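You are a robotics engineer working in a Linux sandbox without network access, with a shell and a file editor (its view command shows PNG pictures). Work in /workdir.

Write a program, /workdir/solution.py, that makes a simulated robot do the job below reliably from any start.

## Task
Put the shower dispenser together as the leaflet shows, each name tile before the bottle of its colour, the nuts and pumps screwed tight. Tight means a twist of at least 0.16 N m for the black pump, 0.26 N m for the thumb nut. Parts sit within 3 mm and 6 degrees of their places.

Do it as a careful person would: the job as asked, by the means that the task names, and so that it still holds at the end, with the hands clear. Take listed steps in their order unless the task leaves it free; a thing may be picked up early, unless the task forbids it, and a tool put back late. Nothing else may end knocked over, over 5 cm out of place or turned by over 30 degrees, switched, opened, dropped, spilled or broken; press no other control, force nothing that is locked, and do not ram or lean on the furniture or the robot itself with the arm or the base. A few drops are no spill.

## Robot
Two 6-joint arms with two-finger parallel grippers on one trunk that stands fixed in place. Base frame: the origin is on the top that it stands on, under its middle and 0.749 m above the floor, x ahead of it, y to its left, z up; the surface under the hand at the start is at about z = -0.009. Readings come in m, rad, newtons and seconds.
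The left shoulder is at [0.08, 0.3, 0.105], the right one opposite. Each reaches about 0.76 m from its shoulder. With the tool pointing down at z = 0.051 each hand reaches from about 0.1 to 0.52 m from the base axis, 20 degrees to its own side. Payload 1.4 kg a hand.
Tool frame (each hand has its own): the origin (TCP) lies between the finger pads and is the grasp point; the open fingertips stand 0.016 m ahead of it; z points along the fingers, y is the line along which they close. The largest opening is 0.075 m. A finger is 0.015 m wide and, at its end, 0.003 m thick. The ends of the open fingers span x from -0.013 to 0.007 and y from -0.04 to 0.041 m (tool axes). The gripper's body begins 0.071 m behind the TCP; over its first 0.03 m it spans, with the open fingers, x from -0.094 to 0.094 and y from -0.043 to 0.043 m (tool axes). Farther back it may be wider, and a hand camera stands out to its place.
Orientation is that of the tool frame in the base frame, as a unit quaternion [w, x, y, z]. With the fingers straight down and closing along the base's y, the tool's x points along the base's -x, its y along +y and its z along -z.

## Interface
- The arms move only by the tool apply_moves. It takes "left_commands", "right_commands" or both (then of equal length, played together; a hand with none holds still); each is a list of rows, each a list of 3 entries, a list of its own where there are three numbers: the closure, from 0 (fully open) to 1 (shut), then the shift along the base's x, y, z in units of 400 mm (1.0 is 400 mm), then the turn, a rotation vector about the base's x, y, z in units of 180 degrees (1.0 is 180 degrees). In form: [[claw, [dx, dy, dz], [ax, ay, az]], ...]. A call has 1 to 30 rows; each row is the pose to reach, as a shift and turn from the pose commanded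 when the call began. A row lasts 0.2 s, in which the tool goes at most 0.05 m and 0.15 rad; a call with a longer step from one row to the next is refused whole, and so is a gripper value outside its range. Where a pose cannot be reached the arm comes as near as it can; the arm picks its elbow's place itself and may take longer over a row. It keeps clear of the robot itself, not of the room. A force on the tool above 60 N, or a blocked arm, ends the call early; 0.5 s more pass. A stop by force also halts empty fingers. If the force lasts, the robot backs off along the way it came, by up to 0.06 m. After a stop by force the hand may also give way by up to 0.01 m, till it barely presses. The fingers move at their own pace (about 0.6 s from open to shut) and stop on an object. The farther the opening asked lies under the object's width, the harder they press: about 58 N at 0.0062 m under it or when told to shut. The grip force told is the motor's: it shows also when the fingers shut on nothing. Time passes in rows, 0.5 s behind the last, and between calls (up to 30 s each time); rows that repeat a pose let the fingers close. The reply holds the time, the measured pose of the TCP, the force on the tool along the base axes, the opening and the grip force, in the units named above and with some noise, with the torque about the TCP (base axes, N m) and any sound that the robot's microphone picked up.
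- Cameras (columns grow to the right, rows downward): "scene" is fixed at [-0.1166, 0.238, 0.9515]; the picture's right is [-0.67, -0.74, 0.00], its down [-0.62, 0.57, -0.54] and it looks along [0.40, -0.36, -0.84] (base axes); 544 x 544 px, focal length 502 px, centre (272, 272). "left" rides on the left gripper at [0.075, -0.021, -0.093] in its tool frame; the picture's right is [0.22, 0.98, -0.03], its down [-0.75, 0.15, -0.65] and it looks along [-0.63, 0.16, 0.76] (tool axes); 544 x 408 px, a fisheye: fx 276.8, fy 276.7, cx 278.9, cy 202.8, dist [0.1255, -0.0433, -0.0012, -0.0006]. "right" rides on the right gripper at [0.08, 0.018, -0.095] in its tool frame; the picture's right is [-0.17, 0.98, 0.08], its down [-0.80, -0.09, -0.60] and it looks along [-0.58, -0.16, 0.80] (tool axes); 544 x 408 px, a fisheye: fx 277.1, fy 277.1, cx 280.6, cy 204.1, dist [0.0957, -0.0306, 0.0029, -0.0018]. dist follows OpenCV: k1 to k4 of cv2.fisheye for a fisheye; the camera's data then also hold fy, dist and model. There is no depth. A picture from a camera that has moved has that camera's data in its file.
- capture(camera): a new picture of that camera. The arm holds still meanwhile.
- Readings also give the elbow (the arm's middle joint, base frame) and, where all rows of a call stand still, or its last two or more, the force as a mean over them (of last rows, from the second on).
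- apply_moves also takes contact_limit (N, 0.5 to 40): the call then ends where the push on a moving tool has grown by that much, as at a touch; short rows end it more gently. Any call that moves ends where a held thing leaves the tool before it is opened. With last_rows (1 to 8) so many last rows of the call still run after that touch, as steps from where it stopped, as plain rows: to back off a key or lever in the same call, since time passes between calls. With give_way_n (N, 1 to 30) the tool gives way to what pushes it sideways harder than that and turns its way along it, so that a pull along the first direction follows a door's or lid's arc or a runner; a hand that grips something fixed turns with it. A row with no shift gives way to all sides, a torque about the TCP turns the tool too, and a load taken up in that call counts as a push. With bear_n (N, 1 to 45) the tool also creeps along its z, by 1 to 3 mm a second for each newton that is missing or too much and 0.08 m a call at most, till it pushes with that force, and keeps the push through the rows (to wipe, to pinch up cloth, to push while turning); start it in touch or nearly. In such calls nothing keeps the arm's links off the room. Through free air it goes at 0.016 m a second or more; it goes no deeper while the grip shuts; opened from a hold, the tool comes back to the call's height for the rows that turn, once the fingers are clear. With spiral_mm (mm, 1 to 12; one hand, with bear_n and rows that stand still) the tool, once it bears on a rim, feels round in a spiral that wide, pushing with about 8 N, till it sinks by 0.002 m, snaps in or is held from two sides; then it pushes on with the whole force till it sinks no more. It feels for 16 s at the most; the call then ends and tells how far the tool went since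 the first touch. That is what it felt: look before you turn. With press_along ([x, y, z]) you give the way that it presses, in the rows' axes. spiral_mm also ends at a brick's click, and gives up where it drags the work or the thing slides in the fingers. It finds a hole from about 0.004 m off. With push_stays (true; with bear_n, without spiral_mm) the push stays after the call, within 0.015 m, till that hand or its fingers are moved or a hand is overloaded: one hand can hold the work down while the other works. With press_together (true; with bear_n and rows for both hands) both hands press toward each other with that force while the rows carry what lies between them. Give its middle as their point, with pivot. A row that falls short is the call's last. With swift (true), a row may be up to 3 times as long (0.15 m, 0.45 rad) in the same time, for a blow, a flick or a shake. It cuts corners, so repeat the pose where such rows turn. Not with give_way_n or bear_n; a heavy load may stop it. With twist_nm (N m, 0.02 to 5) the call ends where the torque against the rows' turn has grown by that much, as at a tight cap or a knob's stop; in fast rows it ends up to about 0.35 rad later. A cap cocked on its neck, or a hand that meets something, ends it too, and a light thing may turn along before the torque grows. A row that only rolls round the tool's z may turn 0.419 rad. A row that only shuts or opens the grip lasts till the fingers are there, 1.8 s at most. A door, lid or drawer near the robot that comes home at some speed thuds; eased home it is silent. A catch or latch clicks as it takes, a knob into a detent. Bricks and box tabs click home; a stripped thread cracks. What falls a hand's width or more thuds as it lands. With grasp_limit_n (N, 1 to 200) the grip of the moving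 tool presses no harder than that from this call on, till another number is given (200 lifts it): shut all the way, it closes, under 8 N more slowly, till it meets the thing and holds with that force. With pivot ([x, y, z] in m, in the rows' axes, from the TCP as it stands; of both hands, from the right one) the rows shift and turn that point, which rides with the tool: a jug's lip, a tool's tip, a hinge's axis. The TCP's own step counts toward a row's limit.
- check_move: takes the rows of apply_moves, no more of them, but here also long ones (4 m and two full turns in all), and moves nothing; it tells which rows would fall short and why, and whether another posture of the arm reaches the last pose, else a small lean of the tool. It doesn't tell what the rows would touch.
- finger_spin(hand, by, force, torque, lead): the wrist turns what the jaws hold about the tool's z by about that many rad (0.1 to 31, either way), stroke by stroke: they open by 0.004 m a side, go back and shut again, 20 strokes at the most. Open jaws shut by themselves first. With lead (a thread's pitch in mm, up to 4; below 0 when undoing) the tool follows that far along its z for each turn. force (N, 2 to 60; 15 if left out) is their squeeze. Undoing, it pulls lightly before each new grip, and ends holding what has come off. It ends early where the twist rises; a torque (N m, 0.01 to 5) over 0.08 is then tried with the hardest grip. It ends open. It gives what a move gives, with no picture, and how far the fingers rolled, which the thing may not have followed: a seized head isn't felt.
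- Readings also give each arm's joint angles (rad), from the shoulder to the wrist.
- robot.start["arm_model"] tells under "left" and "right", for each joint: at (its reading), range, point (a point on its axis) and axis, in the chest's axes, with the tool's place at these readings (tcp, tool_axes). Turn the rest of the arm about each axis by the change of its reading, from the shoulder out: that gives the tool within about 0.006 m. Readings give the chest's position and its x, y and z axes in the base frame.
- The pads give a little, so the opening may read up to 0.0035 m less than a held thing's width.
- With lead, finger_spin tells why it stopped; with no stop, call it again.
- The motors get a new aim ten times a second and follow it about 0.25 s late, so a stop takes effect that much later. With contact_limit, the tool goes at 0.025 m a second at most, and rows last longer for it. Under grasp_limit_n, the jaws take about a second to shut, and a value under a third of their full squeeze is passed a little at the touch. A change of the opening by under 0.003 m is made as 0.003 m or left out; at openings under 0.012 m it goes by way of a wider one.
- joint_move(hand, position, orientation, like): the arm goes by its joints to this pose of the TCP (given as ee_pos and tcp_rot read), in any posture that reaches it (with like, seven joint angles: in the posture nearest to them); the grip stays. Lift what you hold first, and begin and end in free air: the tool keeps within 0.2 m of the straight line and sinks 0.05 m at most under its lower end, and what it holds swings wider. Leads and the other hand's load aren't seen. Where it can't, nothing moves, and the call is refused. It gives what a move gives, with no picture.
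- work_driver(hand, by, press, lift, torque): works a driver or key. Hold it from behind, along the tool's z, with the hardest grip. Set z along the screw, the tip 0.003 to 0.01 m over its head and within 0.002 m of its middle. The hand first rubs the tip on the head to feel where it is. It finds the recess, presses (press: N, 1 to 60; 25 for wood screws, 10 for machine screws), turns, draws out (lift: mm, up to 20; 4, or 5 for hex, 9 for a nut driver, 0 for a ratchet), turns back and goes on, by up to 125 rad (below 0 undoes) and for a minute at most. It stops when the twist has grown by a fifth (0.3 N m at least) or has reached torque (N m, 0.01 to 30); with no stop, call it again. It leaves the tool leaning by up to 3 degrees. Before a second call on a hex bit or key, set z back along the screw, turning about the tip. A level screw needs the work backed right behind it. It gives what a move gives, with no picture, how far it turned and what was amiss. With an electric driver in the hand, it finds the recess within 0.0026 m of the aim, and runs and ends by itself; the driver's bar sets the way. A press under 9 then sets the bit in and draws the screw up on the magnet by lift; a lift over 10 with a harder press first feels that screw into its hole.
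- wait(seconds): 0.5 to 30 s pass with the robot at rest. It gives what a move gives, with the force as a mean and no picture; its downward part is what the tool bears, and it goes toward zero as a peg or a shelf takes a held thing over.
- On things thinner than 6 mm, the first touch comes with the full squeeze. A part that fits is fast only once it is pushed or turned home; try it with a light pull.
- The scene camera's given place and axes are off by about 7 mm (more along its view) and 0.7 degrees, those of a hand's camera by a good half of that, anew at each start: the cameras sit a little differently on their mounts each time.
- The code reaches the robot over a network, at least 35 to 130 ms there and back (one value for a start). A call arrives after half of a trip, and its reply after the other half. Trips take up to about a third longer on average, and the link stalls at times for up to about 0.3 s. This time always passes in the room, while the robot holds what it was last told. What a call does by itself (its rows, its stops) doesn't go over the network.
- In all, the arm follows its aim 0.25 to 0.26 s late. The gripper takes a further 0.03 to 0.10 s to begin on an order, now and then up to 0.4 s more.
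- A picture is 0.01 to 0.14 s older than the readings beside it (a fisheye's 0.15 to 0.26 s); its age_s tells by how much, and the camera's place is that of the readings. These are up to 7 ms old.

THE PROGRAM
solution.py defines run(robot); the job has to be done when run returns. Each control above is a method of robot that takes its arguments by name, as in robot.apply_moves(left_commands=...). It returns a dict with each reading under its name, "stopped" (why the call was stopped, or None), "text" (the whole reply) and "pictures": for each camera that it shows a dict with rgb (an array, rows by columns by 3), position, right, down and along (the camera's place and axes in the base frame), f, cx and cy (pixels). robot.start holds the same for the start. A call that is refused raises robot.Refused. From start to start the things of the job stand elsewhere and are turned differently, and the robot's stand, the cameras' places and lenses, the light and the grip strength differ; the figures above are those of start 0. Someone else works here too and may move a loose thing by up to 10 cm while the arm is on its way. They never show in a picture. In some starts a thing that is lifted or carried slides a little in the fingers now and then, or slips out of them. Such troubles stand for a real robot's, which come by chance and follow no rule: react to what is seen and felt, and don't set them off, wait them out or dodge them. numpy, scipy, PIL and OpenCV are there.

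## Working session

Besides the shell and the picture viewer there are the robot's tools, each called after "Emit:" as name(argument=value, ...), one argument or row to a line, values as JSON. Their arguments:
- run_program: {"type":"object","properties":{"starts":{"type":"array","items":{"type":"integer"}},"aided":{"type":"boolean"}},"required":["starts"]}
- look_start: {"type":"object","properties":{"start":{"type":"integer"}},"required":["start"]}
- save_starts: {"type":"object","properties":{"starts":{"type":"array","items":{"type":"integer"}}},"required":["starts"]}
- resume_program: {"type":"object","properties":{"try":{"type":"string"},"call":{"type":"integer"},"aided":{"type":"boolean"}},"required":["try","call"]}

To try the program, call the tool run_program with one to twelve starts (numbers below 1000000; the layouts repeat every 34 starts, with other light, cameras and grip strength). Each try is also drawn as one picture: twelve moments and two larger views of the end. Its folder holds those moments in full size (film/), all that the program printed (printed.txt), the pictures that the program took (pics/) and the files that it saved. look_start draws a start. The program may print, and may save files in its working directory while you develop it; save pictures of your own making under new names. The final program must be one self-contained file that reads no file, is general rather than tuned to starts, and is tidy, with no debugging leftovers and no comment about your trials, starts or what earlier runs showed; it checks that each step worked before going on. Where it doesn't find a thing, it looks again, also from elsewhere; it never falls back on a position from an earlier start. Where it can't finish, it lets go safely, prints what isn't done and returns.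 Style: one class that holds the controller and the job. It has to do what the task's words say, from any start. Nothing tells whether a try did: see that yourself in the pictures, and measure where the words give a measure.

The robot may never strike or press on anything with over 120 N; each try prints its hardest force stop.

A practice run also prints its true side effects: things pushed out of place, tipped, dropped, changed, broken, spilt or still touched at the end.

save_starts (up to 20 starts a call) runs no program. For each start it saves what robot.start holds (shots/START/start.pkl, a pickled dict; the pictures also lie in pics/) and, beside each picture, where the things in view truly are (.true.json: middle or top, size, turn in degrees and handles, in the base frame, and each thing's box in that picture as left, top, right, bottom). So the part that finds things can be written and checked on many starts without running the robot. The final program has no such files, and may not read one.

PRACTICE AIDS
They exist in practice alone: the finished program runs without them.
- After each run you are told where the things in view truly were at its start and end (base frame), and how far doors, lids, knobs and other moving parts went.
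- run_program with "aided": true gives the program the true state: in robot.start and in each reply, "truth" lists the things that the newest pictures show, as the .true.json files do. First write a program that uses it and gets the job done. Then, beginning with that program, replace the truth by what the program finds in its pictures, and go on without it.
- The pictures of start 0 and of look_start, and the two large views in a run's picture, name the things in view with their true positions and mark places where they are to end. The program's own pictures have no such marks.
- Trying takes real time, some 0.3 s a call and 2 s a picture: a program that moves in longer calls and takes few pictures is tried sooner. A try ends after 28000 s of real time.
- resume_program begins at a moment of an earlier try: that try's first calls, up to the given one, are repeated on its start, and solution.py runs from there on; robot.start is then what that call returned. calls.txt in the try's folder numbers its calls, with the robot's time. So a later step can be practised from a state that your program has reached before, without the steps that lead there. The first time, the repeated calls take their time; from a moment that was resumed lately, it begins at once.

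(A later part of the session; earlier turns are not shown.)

```bash
cd /workdir && cat src/45_grips.py src/50_motion.py src/55_paths.py src/65_planning.py
```

```text
# ---------------------------------------------------------------- grips
# turns: the ways round its axis (deg) in which the part is the same to the fingers.
# holds: the height of the point held, the part's width there, how far out on the fingers it lies, the turn
#   (deg) of the fingers round the part, and the hold's cost.
# leans: of the tool against the part's axis (deg), the best one first; above zero the camera is on top.
# back: how far the open hand stands off. lever: how far from its axis the part has to fit.
# mouths: where it may stick on the way down: the height over its seat, the level on the part that sticks, its play.
# tilts: by how much (deg) its top may lean to the stand's front as it goes in.

LIFT = 0.025
GRIPS = {
    "bottle": Record(turns=range(0, 360, 90), tilts=(0,),
                     holds=((0.09, 0.0475, 0, 0, 0), (0.07, 0.0475, 0, 0, 0), (0.05, 0.0475, 0, 0, 0.5)),
                     leans=(0, -85, -70, -55, -40, -30, -20, -10, 15, 30, 45, 60, 70, 80),
                     back=0.055, weight=0.8, lever=0.024, mouths=((0.02, 0, 0.0012),)),
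    "bar": Record(turns=(0, 180), tilts=(0, 2, 4), holds=((0.006, 0.038, 0.008, 0, 0), (0.006, 0.038, 0.0115, 0, 2)),
                  leans=(0, -40, -30, -20, -10, 10, 20, 30, 40),
                  back=0.035, weight=1.5, lever=0.09, mouths=((0.026, 0, 0.0015), (0.016, 0, 0.0011))),
    "nut": Record(turns=range(0, 360, 15), tilts=(0,),
                  holds=((0.0105, 0.026, 0.008, 0, 0), (0.0125, 0.026, 0.008, 0, 0.5)),
                  leans=(0, -50, -40, -30, -20, -10, 10, 20, 35, 50),
                  back=0.035, weight=0.3, lever=0.007, mouths=((0.0034, 0, 0.001),)),
    "pump": Record(turns=range(0, 360, 12), tilts=(0,),
                   holds=((0.011, 0.031, 0.007, 0, 0), (0.005, 0.031, 0.009, 0, 1), (0.014, 0.031, 0.01, 0, 0.7),
                          (-0.03, 0.0044, 0.008, 0, 4), (-0.055, 0.0044, 0.008, 0, 5), (-0.078, 0.0044, 0.008, 0, 7),
                          (0.04, 0.02, 0.009, 0, 8)),
                   leans=(-60, -130, -115, -100, -88, -80, -70, -48, -36, 36, 48, 60, 72, 84, 100, 115, 130),
                   back=0.04, weight=0.3, lever=0.01, mouths=((0.095, TUBE_Z, 0.004), (0.01, 0, 0.0012))),
    "tile": Record(turns=(0, 180), tilts=(0, 3, 6),
                   holds=((0.026, 0.046, 0.007, 90, 0), (0.03, 0.046, 0.009, 90, 0.5), (0.027, 0.046, 0.0138, 90, 2),
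                          (0.028, 0.006, 0.006, 0, 3)),
                   leans=(-35, -85, -75, -60, -45, -25, -15, 0, 15, 25, 35, 45, 55, 70, 85),
                   back=0.035, weight=0.1, lever=0.03, mouths=((0.012, 0, 0.0009),)),
}


def grips_of(part, scale):
    """The ways (hold and lean x turn) to hold the part: the tool's poses in its frame, the widths and the costs."""
    spec, solids = GRIPS[part.kind], part.shape.solids
    ways = np.array([(*hold, lean * DEG) for hold in spec.holds for lean in spec.leans]) * [scale, scale, 1, 1, 1, 1]
    height, width, out, around, cost, lean = ways.T[..., None]
    poses = shift(z=height) @ turn("z", (around + spec.turns) * DEG) @ turn("y", np.pi + lean) @ shift(0.002, 0, -out)
    out_of_sight = 60 * np.maximum(-height * np.sin(lean) - 0.025, 0)
    costs = np.tile(cost + out_of_sight + (np.abs(lean) - np.abs(lean[0])) ** 2, len(spec.turns))
    for row, tools, (level, size, *_) in zip(costs, poses, ways):
        untouched = solids[(solids[:, 0] != 0) | (np.abs(solids[:, 2] - level) > solids[:, 5] + 1e-6)]
        for bodies, opening, margin in ((solids, size + SPARE, 0.003), (untouched, size, 0.0048 * scale)):
            balls = carry(tools, hand_balls(0, opening)).reshape(-1, 4)
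            free = distance_to(bodies, balls[:, :3]) - balls[:, 3]
            row[free.reshape(len(row), -1).min(1) < margin] = np.inf
    return poses, np.broadcast_to(width, costs.shape), costs


def squeeze(free, snug, least, price):
    """The cost of so little room: 5 where it is snug, then up to the price more, and infinite under the least."""
    cost = 5 * snug / np.maximum(free, snug) + price * np.maximum(snug - free, 0) / (snug - least)
    return np.where(free > least, cost, np.inf)


def rise_of(part, scale):
    """How far over its seat the part is lined up."""
    return GRIPS[part.kind].mouths[0][0] * scale + 0.011
# ---------------------------------------------------------------- the job

# How much more twist is given than is asked for.
TWIST_MARGIN = 1.25
PARKED = np.array([0, -0.45, 1.15, 1.33, 0, 0])
# Postures (shoulder to roll) that keep the hand high and near its base, and the swings to look from.
SURVEY = (((-0.1, 1.3, 1.45, -0.8, 1.9), (-1.4, -0.7, 0, 0.7, 1.4)), ((-0.5, 1.9, 1.45, -1.2, 1.7), (1.2, 0, -1.2)),
          ((-0.3, 1.45, 1.45, 0, 0), (-0.8, 0, 0.8)), ((-0.5, 1.9, 1.45, 1.2, -1.7), (1.2, 0, -1.2)),
          ((-0.1, 1.3, 1.45, 0.8, -1.9), (-1.4, -0.7, 0, 0.7, 1.4)))


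class DispenserAssembly:
    """Controls both arms and does the job. A step that doesn't work raises RuntimeError."""

    def __init__(self, robot):
        self.robot = robot
        self.random = np.random.default_rng(0)
        self.arms = [make_arm(robot.start, "left", 1), make_arm(robot.start, "right", -1)]
        self.things = []
        self.stand = self.table = self.order = self.reply = self.move = None
        self.scale = 1.0
        self.read(robot.start)

    # ------------------------------------------------------------ moving

    def read(self, reply):
        """Take in the readings and work out where the hands truly are."""
        self.reply = reply
        for arm in self.arms:
            reading = read_joints(reply, arm.name, arm.side)
            arm.heading = np.clip(arm.heading + (reading[0] - arm.reading[0]) / TRIM_MEAN[10], -1, 1)
            arm.reading = reading
            arm.q = reading + self.error(arm, reading)
            arm.tool = tool_pose(arm.base, arm.q)
            arm.opening = reply[arm.name + "_gripper_width"]
            if arm.part:
                arm.part.pose = arm.tool @ invert(arm.grasp)

    def error(self, arm, q):
        return error_terms(q, arm.heading) @ arm.trim[JOINT_TRIMS]

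    def sag(self, arm, q):
        """How far the joints give under the part that the hand holds."""
        weight = GRIPS[arm.part.kind].weight if arm.part else 0.0
        return -weight * jacobian(arm.base, q, tool_pose(arm.base, q)[:3, 3])[2] / STIFFNESS

    def send(self, arm, aims, **options):
        """Command these true joint angles, one row for each; says whether a limit on the twist ended the move."""
        if not (self.room(arm, np.array(aims)) > -0.15).all():
            raise RuntimeError("a pose is out of reach")
        commands = np.clip([q - self.error(arm, q) - self.sag(arm, q) for q in aims], JOINT_LOW, JOINT_HIGH)
        commands = subdivide([arm.command, *commands], 0.048)
        for first in range(0, len(commands), 30):
            origin, batch = tool_pose(arm.stated_base, arm.command), commands[first:first + 30]
            steps = [gap(origin, pose) for pose in tool_pose(arm.stated_base, batch)]
            rows = [[arm.closure, (step[:3] / 0.4).tolist(), (step[3:] / np.pi).tolist()] for step in steps]
            self.read(self.robot.apply_moves(**{arm.name + "_commands": rows}, **options))
            arm.command, stop = batch[-1], self.reply["stopped"] or ""
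            if stop or "out of reach" in self.reply["text"]:
                self.hold_still(arm)
                if "torque" not in stop and (stop or length(arm.reading - commands[-1]) > 0.08):
                    raise RuntimeError(stop or "the %s arm falls short" % arm.name)
                return bool(stop)
        return False

    def hold_still(self, arm):
        """Make the measured pose the commanded one, which is unknown after a move that has ended early."""
        arm.command = arm.reading
        with contextlib.suppress(self.robot.Refused):
            self.read(self.robot.joint_move(hand=arm.name, position=self.reply[arm.name + "_ee_pos"],
                                            orientation=self.reply[arm.name + "_tcp_rot"],
                                            like=self.reply[arm.name + "_joint angles"]))

    def follow(self, arm, aims):
        """Move through these joint angles, each joint's command leading by its friction."""
        leading = aims + 0.88 * lead_for(arm, aims, np.tanh(np.diff([arm.q, *aims], axis=0) * len(aims) / 0.004))
        self.send(arm, [*leading, leading[-1], leading[-1], aims[-1]])

    def glide(self, arm, goal, step=0.008):
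        """Move the tool in a straight line, by step (m) in each row."""
        self.follow(arm, joint_angles(arm.base, between(arm.tool, goal, step)))

    def settle(self, arm, goal, tolerance=0.001, point=0 * Z, weights=np.diag([1, 1, 0.5, 0.03, 0.03, 0.03])):
        """Coax a few joints at a time through their friction until this point of the tool is where it should be.

        What the friction turns out to be beyond the expected is kept as the arm's drag.
        """
        goal = goal @ shift(*point)
        choices = weights @ jacobian(arm.base, arm.q, goal[:3, 3]) * JOINT_SETS[:, None]
        for _ in range(9):
            miss, start = weights @ gap(arm.tool @ shift(*point), goal), arm.q
            if np.abs(miss).max() < tolerance:
                return
            steps = np.linalg.pinv(choices) @ miss * JOINT_SETS
            leads = lead_for(arm, [start], np.sign(steps))
            doubts = JERK * np.abs(leads) + 0.1 * np.abs(steps)
            left = np.c_[dot(choices, steps[:, None]) - miss, length(choices * doubts[:, None])]
            best = (length(left) + (self.room(arm, start + steps) < min(self.room(arm, start), -0.005) - 1e-4)).argmin()
            step = steps[best] / max(1, length(steps[best]) / 0.08)
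            self.send(arm, [start + step + np.clip(0.2 * step, -0.002, 0.002) + leads[best]] * 3 + [start + step])
            made = (arm.q - start) * np.sign(step)
            lack = np.clip(0.6 * (np.abs(step) - made), -0.008, 0.008) + 0.0015 * (made < 0.0015)
            arm.drag = np.clip(arm.drag + lack * [step < 0, step > 0], -0.5 * DEAD_BAND, 0.025)
        arm.drag = 0.5 * arm.drag

    def dip(self, arm, depth):
        """Lower or raise the hand by the shoulder alone, which keeps its aim."""
        angle = -depth / jacobian(arm.base, arm.q, arm.tool[:3, 3])[2, 1]
        self.follow(arm, arm.q + np.outer(np.linspace(0, angle, 5)[1:], np.eye(6)[1]))

    def open_to(self, arm, opening, force=200):
        arm.closure = float(np.clip(1 - opening / FULL_OPENING, 0, 1))
        for _ in range(4):
            self.send(arm, [arm.q] * 2, grasp_limit_n=force)
            if abs(arm.opening - opening) < 0.003 or self.reply[arm.name + "_finger_force"] > min(0.8 * force, 25):
                return
    # ------------------------------------------------------------ keeping clear

    def other(self, arm):
        return self.arms[arm is self.arms[0]]

    def besides(self, *excepted):
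        return [thing for thing in self.things if not any(thing is other for other in excepted)]

    def room(self, arm, q):
        """How far the joints are from their limits; negative where they can't take these angles."""
        points, axes, _ = linkage(shift(), q)
        outreach = dot(points[..., 4, :], np.cross(axes[..., 1, :], Z))
        q = q - arm.trim[:6]
        room = np.minimum(np.minimum(q - JOINT_LOW, JOINT_HIGH - q).min(-1) - 0.03, 4 * (outreach - 0.06))
        return np.nan_to_num(room, nan=-1.0)

    def balls(self, arm, q, opening=None):
        """Balls that fill the hand (as it is, or empty with this opening) and the arm, for each row of joint angles."""
        points, axes, tool = linkage(arm.base, q)
        local = hand_balls(arm.side, opening or arm.opening)
        if arm.part and not opening:
            edges = arm.part.shape.edges[::7]
            local = np.r_[local, np.c_[apply(invert(arm.grasp), edges[:, :3]), edges[:, 12]]]
        return carry(tool, local), link_balls(points, axes)

    def clearances(self, arm, q, things, opening=None):
        """For each row of joint angles, the distances (up to 0.04) to each thing, to both arms and to the table.

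        With an opening, this looks ahead to an empty hand that works while the other arm is parked.
        While a bottle is unaccounted for, the table counts as that high.
        """
        hand, links = self.balls(arm, q, opening)
        balls = np.concatenate([hand, links[:, 2:]], 1)
        posture = PARKED if opening else self.other(arm).q
        others = np.concatenate(self.balls(self.other(arm), posture[None]), 1)[0] + [0, 0, 0, 0.015]
        other = make_thing("robot", shift(), pieces=[cluster(np.r_[others[:-30:5], others[-30:]])])
        columns = [clearance(balls, thing) for thing in [*things, other]]
        spacing = length(hand[:, ::-2, None, :3] - links[:, None, :4, :3]) - hand[:, ::-2, 3:] - links[:, None, :4, 3]
        table = 0.12 * (self.missing("bottle") > 0)
        columns += [spacing.min((1, 2)) - 0.015, (balls[..., 2] - balls[..., 3]).min(1) - table]
        return np.minimum(np.stack(columns, 1), 0.04)

    def route(self, arm, goal):
        """A clear joint path to the goal: the shortest in a random road map, whose roads are tested as needed."""
        if not self.room(arm, goal) > -0.03:
            raise RuntimeError("a pose is out of reach")
        ends, things = np.array([arm.q, goal]), self.besides(arm.part)
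        tightest = self.clearances(arm, ends, things) - 0.002
        least_room = min(0, self.room(arm, ends).min()) - 0.001

        def clear(q):
            away = length(tool_pose(arm.base, q)[:, None, :3, 3] - tool_pose(arm.base, ends)[:, :3, 3])
            margin = np.minimum((tightest + 6 * berth * away[..., None]).min(1), berth)
            return (self.clearances(arm, q, things) > margin).all(1) & (self.room(arm, q) > least_room)

        for count, berth in ((0, 0.02), (150, 0.02), (400, 0.02), (400, 0.01), (900, 0.005)):
            nodes = self.random.dirichlet([0.4] * 3, count) @ [*ends, PARKED]
            nodes += self.random.normal(size=(count, 6)) * self.random.uniform(0.03, 0.2 + count / 1500, (count, 1))
            nodes = np.vstack([nodes, *arm.trail[:count]])
            nodes = np.r_[ends, nodes[clear(nodes)]]
            roads = length((nodes[:, None] - nodes) * [1, 1, 0.8, 0.6, 0.5, 0.3]) + 0.05
            path = shortest_way(roads ** (1 + count / 1000), lambda pair: clear(subdivide(nodes[pair], 0.008)).all())
            if path:
                arm.trail = [*nodes[path], *arm.trail[:20]]
                return nodes[path]
        raise RuntimeError("there is no clear way for the %s arm" % arm.name)

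    def travel(self, arm, goal):
        """Go to these joint angles by a clear way, slowly where it is tight."""
        if not self.other(arm).part and goal is not PARKED:
            self.park(self.other(arm))
        path, aims, arm.drag = self.route(arm, goal), [], 0.0
        for leg in zip(path, path[1:]):
            steps = subdivide(leg, 0.004)
            free = self.clearances(arm, steps, self.besides(arm.part)).min(1)
            rows = np.cumsum(0.004 / np.clip(1.1 * np.minimum(free, 0.008 * np.arange(len(free), 0, -1)), 0.008, 1))
            aims.extend(steps[np.flatnonzero(np.diff(np.floor(rows), append=-1))])
        self.follow(arm, np.array(aims))

    def parked(self, arm):
        return np.abs(arm.q - PARKED).max() < 0.1

    def park(self, arm):
        if not self.parked(arm):
            self.travel(arm, PARKED)
    # ------------------------------------------------------------ planning

    def access(self, arm, part, tools, widths, rise):
        """What it costs to take or leave the part with the tool in these poses; infinite where it can't be done.

        The last of the margins to joint limits and to other things may be used up, at a high cost.
        Poses like those in which something has gone wrong with this part cost more.
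        """
        back, things, cost = GRIPS[part.kind].back, self.besides(part), np.full(tools.shape[:-2], np.inf)
        for width in np.unique(widths):
            chosen = (widths == width) & (np.abs(tools[..., 2, 1]) < 0.7) & (tools[..., 2, 2] < 0)
            chosen[chosen] = self.room(arm, joint_angles(arm.base, tools[chosen])) > 0.01
            poses = tools[chosen]
            stages = [poses @ shift(z=-back * n / 2) for n in range(3)] + [shift(z=rise / n) @ poses for n in (1, 2)]
            q = joint_angles(arm.base, np.array(stages))
            value = squeeze(self.room(arm, q).min(0), 0.01, -0.02, 10) + 8 * poses[:, 2, 1] ** 2
            for angles in q:
                left = np.isfinite(value)
                free = self.clearances(arm, angles[left], things, width + SPARE)
                value[left] += np.where(free[:, -1] > 0.0005, squeeze(free[:, :-1].min(1), 0.0006, -0.015, 40), np.inf)
            cost[chosen] = value
        for failed_arm, tool in part.failures:
            unlike = length(length((tools - tool) * [1.6, 1.6, 1.6, 6]))
            cost += 4 * (failed_arm is arm) * np.exp(-unlike ** 2)
        return cost

    def plan_stroke(self, part):
        """The grip from which a seated part can be turned farthest, and how far that is."""
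        grips, widths, liking = grips_of(part, self.scale)
        costs = np.array([self.access(arm, part, part.pose @ grips, widths, 0) for arm in self.arms])
        costs += self.whim(part, costs.shape)
        onward = np.array([np.roll(costs, n, -1) for n in range(costs.shape[-1] // 2 + 1)])
        angles = np.linspace(0, np.pi, len(onward))[1:]
        costs = np.maximum.accumulate(onward)[1:] + liking + 8 / angles[:, None, None, None]
        steps, arm, way, around = np.unravel_index(costs.argmin(), costs.shape)
        return Record(cost=costs.min(), part=part, arm=self.arms[arm], grip=grips[way, around], width=widths[way, 0],
                      angle=angles[steps])

    def free_spots(self, part, lying):
        """Poses on the bare table in which the part, found in the pose lying, may be put down for a while."""
        x, y, yaw = self.random.uniform((0.1, -0.5, 0), (0.5, 0.5, 2 * np.pi), (600, 3)).T
        rests = [shift(), shift(*-lying[:2, 3]) @ lying if lying[2, 2] < 0.5 and lying[2, 3] < 0.03 else shift()]
        if part.kind == "pump":
            rests = rests_of("pump", self.scale)[0] @ turn("z", [-np.arctan2(lying[2, 1], lying[2, 0]), 1.8, -1.8])
        poses = shift(x, y * np.abs(2 * y)) @ turn("z", yaw) @ self.random.choice(rests, len(x))
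        points = part.shape.edges[::7, :3]
        balls = carry(poses, np.c_[points, np.full(len(points), 0.02)])
        inside = np.abs(apply(invert(self.table.pose), poses[:, :3, 3])[:, :2]) < np.array(TABLE_SIZE) / 2 - 0.1
        return poses[np.all([clearance(balls, thing) > 0 for thing in self.besides(part)], 0) & inside.all(1)][:80]

    def plan(self, part, seat, aside=False):
        """The best next move for a part: to its seat, or (always, if it is to go aside) to a spot on the way there."""
        grips, widths, liking = grips_of(part, self.scale)
        tilts = np.array(GRIPS[part.kind].tilts)
        seated = np.concatenate(seat @ turn("x", tilts[:, None, None] * DEG) @ grips, 1)
        take, fit = (np.array([self.access(arm, part, tools, widths[:, :1], rise) for arm in self.arms]) for tools, rise
                     in ((part.pose @ grips, LIFT), (self.stand.pose @ seated, rise_of(part, self.scale))))
        eyes = (seated @ self.arms[0].camera)[..., :3, 3].reshape(-1, 3)
        for thing in self.fitted("bottle", "bar"):
            fit += 1.5 * hidden_by(thing.shape, thing.seat, seat[:3, 3], eyes, 0).reshape(fit.shape[1:])
        fit += tilts.repeat(grips.shape[1])
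        take, places = take + liking + self.whim(part, take.shape), [None]
        leave = np.broadcast_to(fit.min(-1, keepdims=True), take.shape)[None]
        visit, costs = leave[:0], take + leave + 99 * aside
        for good_enough in (6, 12, 20):
            if costs.min() < good_enough or costs.min() < take.min() + fit.min() + good_enough - 4:
                break
            useful = np.any([cost < cost.min() + good_enough / 2 for cost in (take, leave[0] + liking)], (0, 1))
            spots = self.free_spots(part, part.pose)
            places.extend(spots)
            visit = np.r_[visit, np.full((len(spots), *take.shape), np.inf)]
            for n, arm in enumerate(self.arms):
                visit[-len(spots):, n, useful] = self.access(arm, part, spots[:, None] @ grips[useful], widths[useful],
                                                             LIFT)
            for _ in range(2):
                onward = (visit + liking + leave.min(0)).min((1, 2, 3), keepdims=True)
                leave = np.r_[leave[:1], visit + onward + 2]
            costs = np.r_[costs[:1], take + leave[1:]]
        place, arm, way, around = np.unravel_index(costs.argmin(), costs.shape)
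        return Record(cost=costs.min(), part=part, arm=self.arms[arm], grip=grips[way, around], width=widths[way, 0],
                      spot=places[place], seat=seated[way, fit[arm, way].argmin()] @ invert(grips[way, around]))

    def whim(self, part, shape):
        """Random costs for each arm and way, so that what has failed is tried differently."""
        return min(len(part.failures), 6) * self.random.random(shape[:2] + (1,))
```

```bash
cd /workdir && cat src/70_handling.py src/80_job.py
```

```text
    # ------------------------------------------------------------ handling

    def take(self, move):
        """Grip the part after a last look at it."""
        arm, part, back = move.arm, move.part, shift(z=-GRIPS[move.part.kind].back)
        self.move, part.inspected = move, False
        if np.isinf(move.cost):
            raise RuntimeError("the %s is out of reach" % part.kind)
        self.open_to(arm, move.width + SPARE)
        self.travel(arm, joint_angles(arm.base, part.pose @ move.grip @ back))
        views = [self.look(arm)]
        if part.seat is not None:
            self.set_stand(self.see_stand(views, part))
        elif self.refit(views, part, (0.008, 0.004, 0.002)) < 0.7 * STOCK[part.kind][1]:
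            raise RuntimeError("the %s is not where it was" % part.kind)
        move.origin, goal = part.pose, part.pose @ move.grip
        self.settle(arm, goal @ back, 0.002)
        self.glide(arm, goal)
        self.settle(arm, goal)
        if length(gap(arm.tool, goal)[:3]) > 0.005:
            self.glide(arm, goal @ back)
            raise RuntimeError("something keeps the fingers from the %s" % part.kind)
        slack = gap(invert(move.grip), invert(arm.tool) @ part.pose) * [1, 0, 1, 0, 1, 0]
        arm.part, arm.width, arm.grasp = part, move.width, invert(nudge(invert(move.grip), slack))
        self.open_to(arm, 0)
        self.check_grip(arm)

    def holds(self, arm):
        return -min(0.005, 0.8 * arm.width) < arm.opening - arm.width < 0.003

    def check_grip(self, arm):
        if not self.holds(arm):
            raise RuntimeError("the %s is not in the fingers as it should be" % arm.part.kind)

    def edge_away(self, arm, goal):
        """Glide toward the goal as far as the arm reaches and comes no nearer to anything than it should."""
        q = np.r_[[arm.q], joint_angles(arm.base, between(arm.tool, goal, 0.008))]
        free = self.clearances(arm, q, self.besides(arm.part))
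        fine = (self.room(arm, q) > -0.06) & (free > np.minimum(free[0], 0) - 0.004).all(1)
        if fine[1]:
            self.follow(arm, q[1:][np.logical_and.accumulate(fine[1:])])

    def let_go(self, arm):
        part, arm.part = arm.part, None
        self.open_to(arm, max(arm.width, arm.opening) + SPARE)
        self.edge_away(arm, arm.tool @ shift(z=-GRIPS[part.kind].back))

    def see_held(self, arm, views, tries):
        """Correct the held part's pose in the fingers; with more tries it is found even if it has slid."""
        self.check_grip(arm)
        part, axes, best = arm.part, arm.tool[:3, :3], Record(pose=arm.part.pose, share=-1)
        steps = np.kron(np.eye(2), axes)
        steps[:3, 3:] = np.cross(axes.T, part.pose[:3, 3] - arm.tool[:3, 3]).T
        wobble = 0.01 * (part.kind != "bottle" or len(views) > 1)
        spread = steps * [0.001, 0.0005, 0.001, wobble, 0.02, wobble]
        for n in range(tries):
            slide = spread @ (self.random.normal(0, 3.5, 6) * (self.random.random(6) < 0.4)) * (n > 0)
            fit = fit_outline(views, part.shape, nudge(best.pose, slide), spread, (0.004, 0.002, 0.001),
                              self.besides(part))
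            fit.share -= (n > 0) * 0.8 / (fit.count + 1) ** 0.5
            best = max(best, fit, key=lambda fit: fit.share)
        part.pose, arm.grasp = best.pose, invert(best.pose) @ arm.tool
        return best.share

    def put_down(self, arm, spot):
        part = arm.part
        self.travel(arm, joint_angles(arm.base, shift(z=LIFT) @ spot @ arm.grasp))
        if part.kind != "pump":
            self.see_held(arm, [self.look(arm)], 12)
        self.glide(arm, shift(z=-0.002) @ spot @ arm.grasp, 0.005)
        self.settle(arm, shift(z=-0.002) @ spot @ arm.grasp, 0.002)
        self.let_go(arm)
        part.pose = spot

    def watch(self, arm, level):
        """Bring the other hand's camera to where it sees the held part from the side, down to this level."""
        _, across, ahead, place = arm.tool[:3].T
        point = 0.3 * place + 0.7 * apply(arm.part.pose, level * Z)[0]
        _, other, q = self.viewpoint(self.other(arm), point, 0.18 - level / 2,
                                     lambda ways: -4 * np.abs(ways @ across) - ways @ ahead,
                                     [hand_of(arm), *self.besides(arm.part)])
        self.open_to(other, 0.013)
        with contextlib.suppress(RuntimeError):
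            self.travel(other, q)

    def sight(self, arm, seat, tries=1):
        """Look at the held part and the stand together, with the other hand too if that stands by."""
        mark, views = None, [self.look(eye) for eye in (arm, self.other(arm)) if not self.parked(eye)]
        if arm.part.kind == "pump":
            mark = min(self.fitted("bottle"), key=lambda bottle: abs(bottle.seat[0, 3] - seat[0, 3]))
        self.set_stand(self.see_stand(views[:1], mark))
        for view in views[1:]:
            view.pose = self.stand.pose @ invert(self.see_stand([view], mark)) @ view.pose
        self.see_held(arm, views, tries)

    def height_over(self, arm, seat):
        return (invert(self.stand.pose) @ arm.part.pose - seat)[2, 3]

    def hover(self, arm, aim, level, tolerance):
        """Hold the part where a short dip brings it to the aim, most exactly so at this level of the part.

        What the shoulder alone can make good counts little.
        """
        goal, point = self.stand.pose @ aim @ arm.grasp, apply(invert(arm.grasp), level * Z)[0]
        q = joint_angles(arm.base, goal)
        if not self.room(arm, q) > -0.04:
            raise RuntimeError("the seat is out of reach with this grip")
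        sweep = jacobian(arm.base, q, apply(goal, point)[0])[:3, 1]
        q[1] += (0.002 + 4 * tolerance) / sweep[2]
        weights = np.diag([1, 1, 0.25, 0.02, 0.02, GRIPS[arm.part.kind].lever])
        weights[:2, 2] = -sweep[:2] / sweep[2]
        self.settle(arm, tool_pose(arm.base, q), tolerance, point, weights)

    def peck(self, arm, seat, mouth, level, play):
        """Dip the part at the mouth, each time a little farther aside, until it goes in; says whether it did."""
        top, inside = mouth, max(mouth - 0.004, mouth / 2)
        for n in range(8):
            aside = 0.8 * play * n ** 0.5 * np.exp(2.4j * n)
            self.hover(arm, shift(aside.real, aside.imag, top) @ seat, level, 0.4 * play)
            self.dip(arm, max(self.height_over(arm, seat) - mouth, 0) + 0.004)
            for _ in range(2):
                before = self.height_over(arm, seat)
                self.glide(arm, shift(z=-min(mouth, 0.007) - 0.002) @ arm.tool, 0.003)
                if not inside - 0.002 < self.height_over(arm, seat) < before - 0.003:
                    break
            self.sight(arm, seat)
            if self.height_over(arm, seat) < inside:
                return True
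            top = np.clip(self.height_over(arm, seat), mouth, mouth + 0.004)
            self.dip(arm, self.height_over(arm, seat) - top - 0.004)
        return False

    def lower(self, arm, seat, height):
        """Lower the part bit by bit to this height over its seat, as long as it follows."""
        before = np.inf
        while height + 0.001 < self.height_over(arm, seat) < before - 0.002:
            before = self.height_over(arm, seat)
            self.glide(arm, self.stand.pose @ shift(z=max(before - 0.016, height)) @ seat @ arm.grasp, 0.005)

    def insert(self, arm, seat, watched):
        """Aim the part by sight and work it down into its seat; says whether it got there."""
        for n, (mouth, level, play) in enumerate(self.scale * np.array(GRIPS[arm.part.kind].mouths)):
            if n:
                self.park(self.other(arm))
                self.lower(arm, seat, mouth + 0.006)
                if self.height_over(arm, seat) > mouth + 0.015:
                    return False
            if watched:
                self.watch(arm, level)
            if not n:
                self.sight(arm, seat, 20)
                self.hover(arm, shift(z=mouth) @ seat, level, 0.0012)
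            self.sight(arm, seat)
            if not self.peck(arm, seat, mouth, level, play):
                return False
        self.lower(arm, seat, -0.002)
        return self.height_over(arm, seat) < 0.006

    def withdraw(self, arm, seat):
        """Raise the held part out of its seat."""
        depth = rise_of(arm.part, self.scale) - self.height_over(arm, seat)
        if depth > 0 and length(gap(self.stand.pose @ seat, arm.part.pose)[:2]) < 0.03:
            self.edge_away(arm, shift(z=depth + 0.002) @ arm.tool)

    def fit(self, arm, seat):
        """Carry the held part to its seat, put it in and see that it is there."""
        part, rise = arm.part, shift(z=rise_of(arm.part, self.scale))
        self.travel(arm, joint_angles(arm.base, rise @ self.stand.pose @ seat @ arm.grasp))
        for watched in (part.kind in THREADS or arm.width < 0.01, True, True):
            if self.insert(arm, seat, watched):
                self.let_go(arm)
                part.seat = upright(seat)
                return self.confirm(part)
            self.withdraw(arm, seat)
        raise RuntimeError("the %s does not go in" % part.kind)

    def confirm(self, part):
        """Check that the part sits in its seat; if it doesn't, it counts as loose again."""
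        views = []
        for _ in range(2):
            views += self.look_at(apply(part.pose, part.shape.high * Z)[0], 0.13 + part.shape.radius, 2, part)
            self.set_stand(self.see_stand(views))
            fit = fit_outline(views, part.shape, part.pose, flat(0.002, 0.03, 0.003, 0.02), (0.008, 0.004, 0.002),
                              self.besides(part))
            miss, part.pose = gap(part.pose, fit.pose), fit.pose
            if fit.share > 0.7 * STOCK[part.kind][1] and length(miss[:3]) < 0.004 and length(miss[3:5]) < 6 * DEG:
                if part.kind == "pump":
                    nozzle = yaw_of(invert(self.stand.pose) @ best_roll(views, part, self.besides(part)))
                    part.seat = shift(*part.seat[:3, 3]) @ turn("z", nozzle)
                return self.set_stand(self.stand.pose)
        part.seat = None
        raise RuntimeError("the %s does not sit in its place" % part.kind)

    def stroke(self, move):
        """Grip the seated part, turn it clockwise and let go; says whether the twist that it needs was reached."""
        arm, part, thread = move.arm, move.part, THREADS[move.part.kind]
        self.take(move)
        start, axis = arm.tool, shift(*part.pose[:3, 3])
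        angles = np.linspace(0, move.angle, int(move.angle / 0.11) + 2)
        aims = joint_angles(arm.base, axis @ turn("z", -angles) @ invert(axis) @ start)
        aims = aims[np.logical_and.accumulate(self.room(arm, aims) > -0.03)]
        if len(aims) < 2:
            raise RuntimeError("the wrist can't turn the %s from here" % part.kind)
        lead = 0.8 * lead_for(arm, aims[1:], np.tanh(np.diff(aims, axis=0) / 0.0033))
        resisted = self.send(arm, aims[1:] + lead, twist_nm=TWIST_MARGIN * thread.torque)
        turned = (0.5 - yaw_of(arm.tool @ invert(start))) % (2 * np.pi) - 0.5
        shares = np.minimum([part.turned, part.turned + turned], 2 * np.pi * thread.turns) / (2 * np.pi * thread.turns)
        part.seat = part.seat @ self.scaled(0, 0, thread.travel * (shares[0] - shares[1]))
        part.seat = part.seat @ turn("z", -turned * (part.kind == "pump"))
        part.turned += turned
        self.let_go(arm)
        self.set_stand(self.stand.pose)
        return resisted

    def screw(self, part):
        """Turn the seated part until it has run down its thread and has twice resisted with the twist asked for."""
        run_down, resisted = 2 * np.pi * THREADS[part.kind].turns, 0
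        move = self.plan_stroke(part)
        for _ in range(60):
            resisted = (resisted + 1) * self.stroke(move)
            if resisted > 1 or part.turned > run_down + 4 * np.pi * (len(part.failures) + 1):
                break
            if part.kind == "pump":
                move = self.plan_stroke(part)
        self.confirm(part)
        part.tight = resisted > 1 and (part.turned > 0.75 * run_down or len(part.failures) > 2)
        if not part.tight:
            raise RuntimeError("the %s does not come tight as it should" % part.kind)
    # ------------------------------------------------------------ the steps

    def choices(self, kind):
        """The loose parts of this kind, each with the seat that it would go to next."""
        seats = [self.scaled(*place) for place in SEATS[kind]]
        if kind in ("bottle", "tile"):
            by_colour = sorted(self.all_of(kind), key=lambda part: part.redness)
            return [(part, seats[place]) for part, place in zip(by_colour, self.order) if part.seat is None]
        empty = [seat for seat in seats if all(abs(part.seat[0, 3] - seat[0, 3]) > 0.01 for part in self.fitted(kind))]
        return [(part, seat) for part in self.loose(kind) for seat in empty[:1 if len(empty) > 2 else 2]]

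    def left_to_do(self, kind):
        return len(SEATS[kind]) - sum(part.tight for part in self.fitted(kind))

    def advance(self, kind):
        """Do the next thing for the parts of this kind."""
        for part in self.fitted(kind):
            if not part.tight:
                return self.screw(part)
        self.locate(kind)
        move = min((self.plan(part, seat) for part, seat in self.choices(kind)), key=lambda move: move.cost)
        if move.cost > 12 and kind == "nut":
            self.locate("pump")
            for pump, seat in self.choices("pump"):
                if clearance(np.r_[centre_of(move.part), 0.03][None, None], pump)[0] < 0:
                    move = self.plan(pump, seat, True)
                    break
        self.take(move)
        self.glide(move.arm, shift(z=LIFT) @ move.arm.tool)
        if move.spot is None:
            return self.fit(move.arm, move.seat)
        return self.put_down(move.arm, move.spot)

    def free_hands(self):
        """Put down what a hand still carries, or let go of what it grips."""
        for arm in self.arms:
            part = arm.part
            if not part:
                continue
            lifted = length(gap(self.move.origin, part.pose)[:3]) > 0.008
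            if part.seat is None and lifted and self.holds(arm):
                self.withdraw(arm, self.move.seat)
                spots = np.r_[[self.move.origin], self.free_spots(part, self.move.origin)]
                costs = self.access(arm, part, spots @ arm.grasp, arm.width, LIFT) + self.random.random(len(spots))
                self.put_down(arm, spots[np.argmin(np.r_[99, costs[1:]])])
            else:
                self.let_go(arm)
                if part.seat is None and lifted:
                    self.things = self.besides(part)

    def complete(self, kind):
        """Fit all parts of this kind, taking up the work anew after each mishap."""
        mishaps, upset = 0, False
        for _ in range(40):
            if not self.left_to_do(kind):
                return
            try:
                if upset:
                    self.free_hands()
                    self.relocate_stand()
                upset, self.move = False, None
                self.advance(kind)
            except (RuntimeError, self.robot.Refused) as mishap:
                print("Mishap:", mishap)
                mishaps, upset = mishaps + (1 if self.move else 4), True
                if self.move:
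                    self.move.part.failures.append((self.move.arm, self.move.arm.tool))
                if mishaps > 11:
                    break
        raise RuntimeError("giving up on the %ss" % kind)

    def run(self):
        """Do the job, leave the hands clear and say what isn't done."""
        steps = [self.take_stock] + [functools.partial(self.complete, kind) for kind in SEATS]
        for stage in (steps, [self.free_hands], *([functools.partial(self.park, arm)] for arm in self.arms)):
            try:
                for step in stage:
                    step()
            except (RuntimeError, self.robot.Refused) as reason:
                print("Stopped:", reason)
        undone = ["%d x %s" % (self.left_to_do(kind), kind) for kind in SEATS if self.left_to_do(kind)]
        print("Not done: " + ", ".join(undone) if undone else "The dispenser is assembled.")


def run(robot):
    DispenserAssembly(robot).run()
```

```bash
cd /workdir && cat dev/harness.py dev/worlds.py dev/offl.py dev/t_plan.py dev/ed.py lg.sh
```

```text
from core import *
import traceback
class Rec:
    """robot proxy: counts calls, logs them to log.txt, keeps truth"""
    def __init__(s,r,n=0): s.r=r;s.start=r.start;s.Refused=r.Refused;s.n=n;s.T={};s.f=open('log.txt','a',buffering=1);s.note(r.start);s.clock=0
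    def note(s,o):
        for t in o.get('truth') or []:
            for k in list(s.T):
                if k[0]==t['name'] and (t['name'] not in('black pump','thumb nut') or length(np.array(k[1])-t['centre'])<.02):
                    if length(np.array(k[1])-t['centre'])>.004 and any(w in k[0] for w in('holder','rest','leaflet','stand')): s.log('   MOVED',k[0],k[1],t['centre'],'call',s.n)
                    del s.T[k]
        for t in o.get('truth') or []: s.T[t['name'],tuple(t['centre'])]=t
        if 'truth' in o: s.now=o['truth']
    def log(s,*a): print(*a,file=s.f)
    def __getattr__(s,k):
        def f(**kw):
            if os.path.exists('/workdir/STOP'): raise SystemExit
            s.n+=1
            try: o=getattr(s.r,k)(**kw)
            except s.Refused as e: s.log('   #%d REFUSED'%s.n,k,e);raise
            s.note(o);s.clock=o.get('clock',s.clock)
            x=[l for l in o.get('text','').split('\n') if l and not l.startswith(('left_','right_','clock','chest','left joints','right joints'))]
            x=[l for l in x if k!='capture' and not (l.startswith('Ran ') and len(l)<22) and 'joints allow' not in l and 'torque grew' not in l]
            if x: s.log('   #%d'%s.n,k,' | '.join(x)[:400])
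            F=max(length(np.array(o.get(a+'_contact_force',[0.]))) for a in('left','right'))
            if F>14: s.log('   FORCE %.0f call %d'%(F,s.n))
            return o
        return f
def fmt(g): return '[%s | %s]'%(' '.join('%.1f'%x for x in g[:3]*1e3),' '.join('%.1f'%x for x in g[3:]/DEG))
class Job(DispenserAssembly):
    quick=False
    def log(s,*a): s.robot.log('%d t%.0f'%(s.robot.n,s.robot.clock),*a)
    def save(s,tag,extra=None):
        r=s.robot;s.robot=None;s.reply={k:v for k,v in s.reply.items() if k!='pictures'};s.extra=extra
        pickle.dump((s,r.n,r.T),open('ck_%04d_%s.pkl'%(r.n,tag),'wb'));s.robot=r;s.extra=None
    def shot(s,view,things,tag):
        im=gam(cv2.resize(np.ascontiguousarray(view.rgb[...,::-1]),None,fx=1.5,fy=1.5,interpolation=cv2.INTER_CUBIC))
        for th in things:
            t=outline(view,th.shape,th.pose,s.besides(th))
            for p,a in zip(t.pixels,agreement(t)): cv2.circle(im,tuple(np.round((1.5*p+.25)*4).astype(int)),4,(0,int(255*a),int(255*(1-a))),-1,cv2.LINE_AA,2)
        cv2.imwrite('o_%04d_%s.jpg'%(s.robot.n,tag),im)
    def off(s,th):
        T=[t for t in getattr(s.robot,'now',[]) if KEY[th.kind] in t['name']]
        if not T: return ''
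        t=min(T,key=lambda t:length(centre_of(th)[:2]-t['centre'][:2]));return 'true off %.0f tilt %.0f/%.0f'%(1e3*length(centre_of(th)[:2]-t['centre'][:2]),t['tilt'],np.arccos(min(th.pose[2,2],1))/DEG)
    def refit(s,views,thing,*a,**k):
        p=thing.pose;r=super().refit(views,thing,*a,**k)
        if 0<len(views)<4:
            s.log('refit%d'%len(views),thing.kind,'%.2f'%r,fmt(gap(p,thing.pose)),s.off(thing))
            for i,v in enumerate(views):
                if len(views)==1 or r<.5: s.shot(v,[thing],'refit%d'%i)
        return r
    def see_held(s,arm,views,*a):
        p=arm.part.pose;r=super().see_held(arm,views,*a);T=invert(arm.tool);s.log('held %.2f'%r,fmt(gap(T@p,T@arm.part.pose)))
        for v,tag in zip(views,('held','side')): s.shot(v,[t for t in s.things if t is s.stand or t.seat is not None or t is arm.part],tag)
        return r
    def fit_stand(s,views,*a):
        r=super().fit_stand(views,*a);s.log('stand%d %.2f n%d'%(len(views),r.share,r.count),fmt(gap(s.stand.pose,r.pose)),'z %.1f'%(r.pose[2,3]*1e3))
        if r.share<.3 and r.count>60: p=s.stand.pose;s.set_stand(r.pose);s.shot(views[0],[t for t in s.things if t is s.stand or t.seat is not None],'stand');s.set_stand(p)
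        return r
    def settle(s,arm,goal,tolerance=.001,point=0*Z,*a):
        n=s.robot.n;P=shift(*point);g=gap(goal@P,arm.tool@P);super().settle(arm,goal,tolerance,point,*a);s.log('settle',s.robot.n-n,fmt(g),'->',fmt(gap(goal@P,arm.tool@P)))
    def send(s,arm,aims,**k):
        q=arm.q;r=super().send(arm,aims,**k);who=sys._getframe(1).f_code.co_name
        if who=='follow': who=sys._getframe(2).f_code.co_name
        if who in('settle','dip','glide'): pickle.dump((who,arm.name,arm.part.kind if arm.part else '',q,np.array(aims[-2]),np.array(aims[-1]),arm.q,s.sag(arm,q),s.robot.n),open('pulses.pkl','ab'))
        return r
    def over(s,arm,seat,tag,fresh=True):
        if fresh and s.robot.T: s.look(arm)
        s.log(tag,fmt(gap(seat,invert(s.stand.pose)@arm.part.pose)),s.truth(KEY[arm.part.kind],seat))
    def sight(s,arm,seat,*a):
        h=s.height_over(arm,seat);super().sight(arm,seat,*a);s.over(arm,seat,'OVER kin %.1f'%(h*1e3),False);s.pecks+=1
    pecks=0
    def peck(s,arm,seat,mouth,*a):
        s.pecks=0;r=super().peck(arm,seat,mouth,*a);s.log('PECK',arm.part.kind,'mouth %.1f'%(mouth*1e3),s.pecks,r);return r
    def insert(s,arm,*a):
        r=super().insert(arm,*a)
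        if not r: s.log('RETRY',arm.part.kind)
        return r
    def take(s,m,*a):
        s.log('take' if hasattr(m,'angle') else 'TAKE',m.part.kind,m.arm.name,'cost %.1f lean %.0f w%.0f'%(m.cost,np.arctan2(m.grip[2,0],-m.grip[2,2])/DEG,m.width*1e3),m.part.pose[:3,3],'angle %.0f'%(m.angle/DEG) if hasattr(m,'angle') else 'spot %s'%m.spot[:2,3] if m.spot is not None else '')
        if not hasattr(m,'angle'): s.save('take',m)
        super().take(m,*a);s.log('width %.1f of %.1f'%(m.arm.opening*1e3,m.width*1e3))
    def stroke(s,m):
        r=super().stroke(m);s.log('stroke',m.part.kind,'%.2f'%(m.part.turned/2/np.pi),'RESISTED'*r,s.truth(KEY[m.part.kind],m.part.seat));return r
    def screw(s,part):
        if s.quick and part.kind=='nut':
            m=s.plan_stroke(part);s.stroke(m);s.stroke(m);part.tight=True;return
        super().screw(part);s.log('TIGHT',part.kind,'%.2f'%(part.turned/2/np.pi))
    def confirm(s,part):
        seat=part.seat
        try: super().confirm(part)
        finally: s.log('SEATED' if part.seat is not None else 'UNSEATED',s.truth(KEY[part.kind],seat),'want foot %.0f'%(1e3*(seat[2,3]+part.shape.low[2])))
    patience=3;mishaps=0
    def complete(s,kind):
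        s.mishaps=0
        try: super().complete(kind)
        except (TimeoutError,RuntimeError):
            s.log('GIVEUP',kind)
            if kind in('bottle','bar'): raise RuntimeError('gave up')
            s.free_hands()
    def relocate_stand(s):
        s.mishaps+=1
        if s.mishaps>=s.patience: raise TimeoutError
        super().relocate_stand()
    def advance(s,kind):
        try: super().advance(kind)
        except Exception as e: s.log('MISHAP',kind,e,'@',' '.join(f.name for f in traceback.extract_tb(e.__traceback__) if f.filename.endswith('sol.py')));s.save('mishap');raise
    def free_hands(s):
        try: super().free_hands()
        except Exception as e: s.log('MISHAP free',e);s.save('mishap');raise
    def search(s,views,kind,*a):
        n=s.missing(kind);super().search(views,kind,*a)
        if n and (s.missing(kind) or s.stocked): s.log('SEARCH',kind,len(views),'missing',n,'->',s.missing(kind))
        if n and s.stocked: s.save('search',views)
    stocked=False
    def take_stock(s):
        super().take_stock();s.stocked=True;s.save('stock');s.log('STOCK s=%.3f cpu %.0f'%(s.scale,time.process_time()),s.order,report(s,list(s.robot.T.values())) if s.robot.T else '')
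    def run(s):
        try: super().run()
        finally: s.log('END cpu %.0f'%time.process_time(),{k:s.left_to_do(k) for k in SEATS if s.left_to_do(k)});s.save('end')
    def truth(s,name,seat):
        """true pose in the true stand's frame (mm), relative to the seat"""
        T=list(s.robot.T.values());st=[t for t in T if 'stand' in t['name']];N=[t for t in getattr(s.robot,'now',[]) if name in t['name']]
        if not st or not N: return ''
        st=st[0];S=invert(shift(*st['centre'][:2],st['foot_top_z'][0])@turn('z',st['yaw']*DEG)@shift(*seat[:2,3]));P=lambda t:apply(S,np.array([t['centre']]))[0,:2]
        t=min(N,key=lambda t:length(P(t)));return '%s (%.0f %.0f) foot %.0f yaw %.0f tilt %.0f'%(t['name'].replace('name ',''),*P(t)*1e3,1e3*(t['foot_top_z'][0]-st['foot_top_z'][0]),t['yaw']-st['yaw'],t['tilt'])
def load(ck): return pickle.load(open(sorted(glob.glob('/workdir/runs/'+ck))[0],'rb'))
def begin(robot,ck=None):
    if ck is None: return Job(Rec(robot))
    j,n,T=load(ck);j.robot=Rec(robot,n);j.robot.T=T
    return j
from harness import *
def path(n,tag='stock'):
    n={7:41}.get(n,n)
    F=sorted(glob.glob('/workdir/runs/0[23][129]_start%d/ck_*%s*'%(n,tag)));return F[-1] if F else None
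def fresh(j):
    for a in j.arms:
        a.dead_band=DEAD_BAND;a.trail=[]
    fx=robot_fixtures(j.arms);T=[]
    for t in j.things:
        if t.kind=='robot': continue
        if t.kind in STOCK or t.kind=='bar rest': t.shape=make_thing(t.kind,None,j.scale).shape
        for k,v in vars(make_thing(t.kind,None)).items():
            if not hasattr(t,k): setattr(t,k,v)
        T.append(t)
    j.things=fx+T
    return j
class Quiet:
    n=0;clock=0;T={}
    def log(s,*a): pass
def world(n,tag='stock'):
    j,_,T=pickle.load(open(path(n,tag),'rb'));j.__class__=DispenserAssembly;fresh(j)
    for a in j.arms: a.q=PARKED.copy();a.tool=tool_pose(a.base,a.q)
    return j,list(T.values())
if __name__=='__main__':
    for n in range(34):
        j,T=world(n);H=[t for t in T if 'pump holder' in t['name']][0];S=invert(shift(*H['centre'][:2],H['foot_top_z'][0])@turn('z',H['yaw']*DEG))
        print(n,'H%d'%H['tilt'],' '.join('(%.0f %.0f z%.0f-%.0f t%d)'%(*apply(S,np.array([t['centre']]))[0,:2]*1e3,*(np.array(t['foot_top_z'])-H['foot_top_z'][0])*1e3,t['tilt']) for t in T if 'black pump' in t['name']))
from harness import *
def captures(run):
    C=[int(l.split()[0]) for l in open('/workdir/runs/%s/calls.txt'%run) if 'capture' in l]
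    F=sorted(glob.glob('/workdir/runs/%s/pics/*.png'%run),key=lambda f:int(f.split('/')[-1].split('_')[0]))
    return dict(zip(C,F[-len(C):]))
def view_of(j,f,opening=.045):
    p=json.load(open(f[:-3]+'json'));p['rgb']=cv2.imread(f)[...,::-1];arm=j.arms['right' in f]
    v=make_view(p);r=joint_angles(arm.stated_base,v.pose@invert(arm.stated_camera))
    v.arm,v.opening,v.reading=arm,opening,r;v.pose=tool_pose(arm.base,r+error_terms(r,0)@arm.trim[JOINT_TRIMS])@arm.camera
    v.free,v.blockers=free_mask(v),[];return v
def plain(ck):
    j,n,T=load(ck);j.__class__=DispenserAssembly
    for a in j.arms: a.drag=0.
    return j,n,T
from worlds import *
def why(j,part,seat):
    G,W,L=grips_of(part,j.scale)
    return ''.join(' %s %s%s'%(nm,pose[:2,3].round(2),[round(float((j.access(a,part,pose@G,W,rise)+L).min()),0) for a in j.arms]) for nm,pose,rise in(('take',part.pose,LIFT),('fit',j.stand.pose@seat,rise_of(part,j.scale))))
if __name__=='__main__':
  for n in map(int,sys.argv[1:]):
    j,T=world(n);o='%2d'%n;t0=time.time();W=''
    for k in SEATS:
        o+=' |'+k[:3]
        for it in range(8):
            if not j.choices(k): break
            m=min((j.plan(p,s) for p,s in j.choices(k)),key=lambda m:m.cost)
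            o+=' %s%.0f%s'%(m.arm.name[0],m.cost,'*'*(m.spot is not None))
            if m.cost>25: W+='\n     '+k+why(j,m.part,[s for p,s in j.choices(k) if p is m.part][0])
            if m.spot is None or np.isinf(m.cost):
                o+='/%.0f'%(np.arccos(min(1,m.seat[2,2]))/DEG)*int(m.seat[2,2]<.9999)+'f'*int(m.width<.01);m.part.seat=upright(m.seat);j.set_stand(j.stand.pose)
                if k in THREADS: s=j.plan_stroke(m.part);o+='(%.0f)'%s.cost
            else: m.part.pose=m.spot
    print(o,'%.0fs'%(time.time()-t0),W,flush=True)
def sub(f,a,b):
    f='/workdir/src/'+f+'.py' if '/' not in f else f
    s=open(f).read();assert s.count(a)==1,(f,a,s.count(a));open(f,'w').write(s.replace(a,b))
def meth(f,name,new):
    """replace a method or function by new text"""
    import re
    f='/workdir/src/'+f+'.py' if '/' not in f else f
    s=open(f).read();m=re.search(r'^( *)def %s\('%name,s,re.M);assert m,name
    e=re.search(r'^ {0,%d}\S'%len(m.group(1)),s[m.end():].split('\n',1)[1],re.M)
    end=len(s) if not e else s.index('\n',m.end())+1+e.start()
    old=s[m.start():end];tail=old[len(old.rstrip('\n')):]
    open(f,'w').write(s[:m.start()]+(new.strip('\n')+tail if new else '')+s[end:])
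# lg.sh RUN_startK [from-call] [to-call] [exclude-regex]
awk -v a=${2:-0} -v b=${3:-99999} '{ if ($1+0>0) n=$1+0; if (n>=a && n<=b) print }' /workdir/runs/$1/log.txt | grep -v "${4:-zzzz}" | sed 's/out of reach, approached as far as the arm can//; s/-0\.0\b/0/g; s/\b0\.0\b/0/g' | cut -c1-150
```

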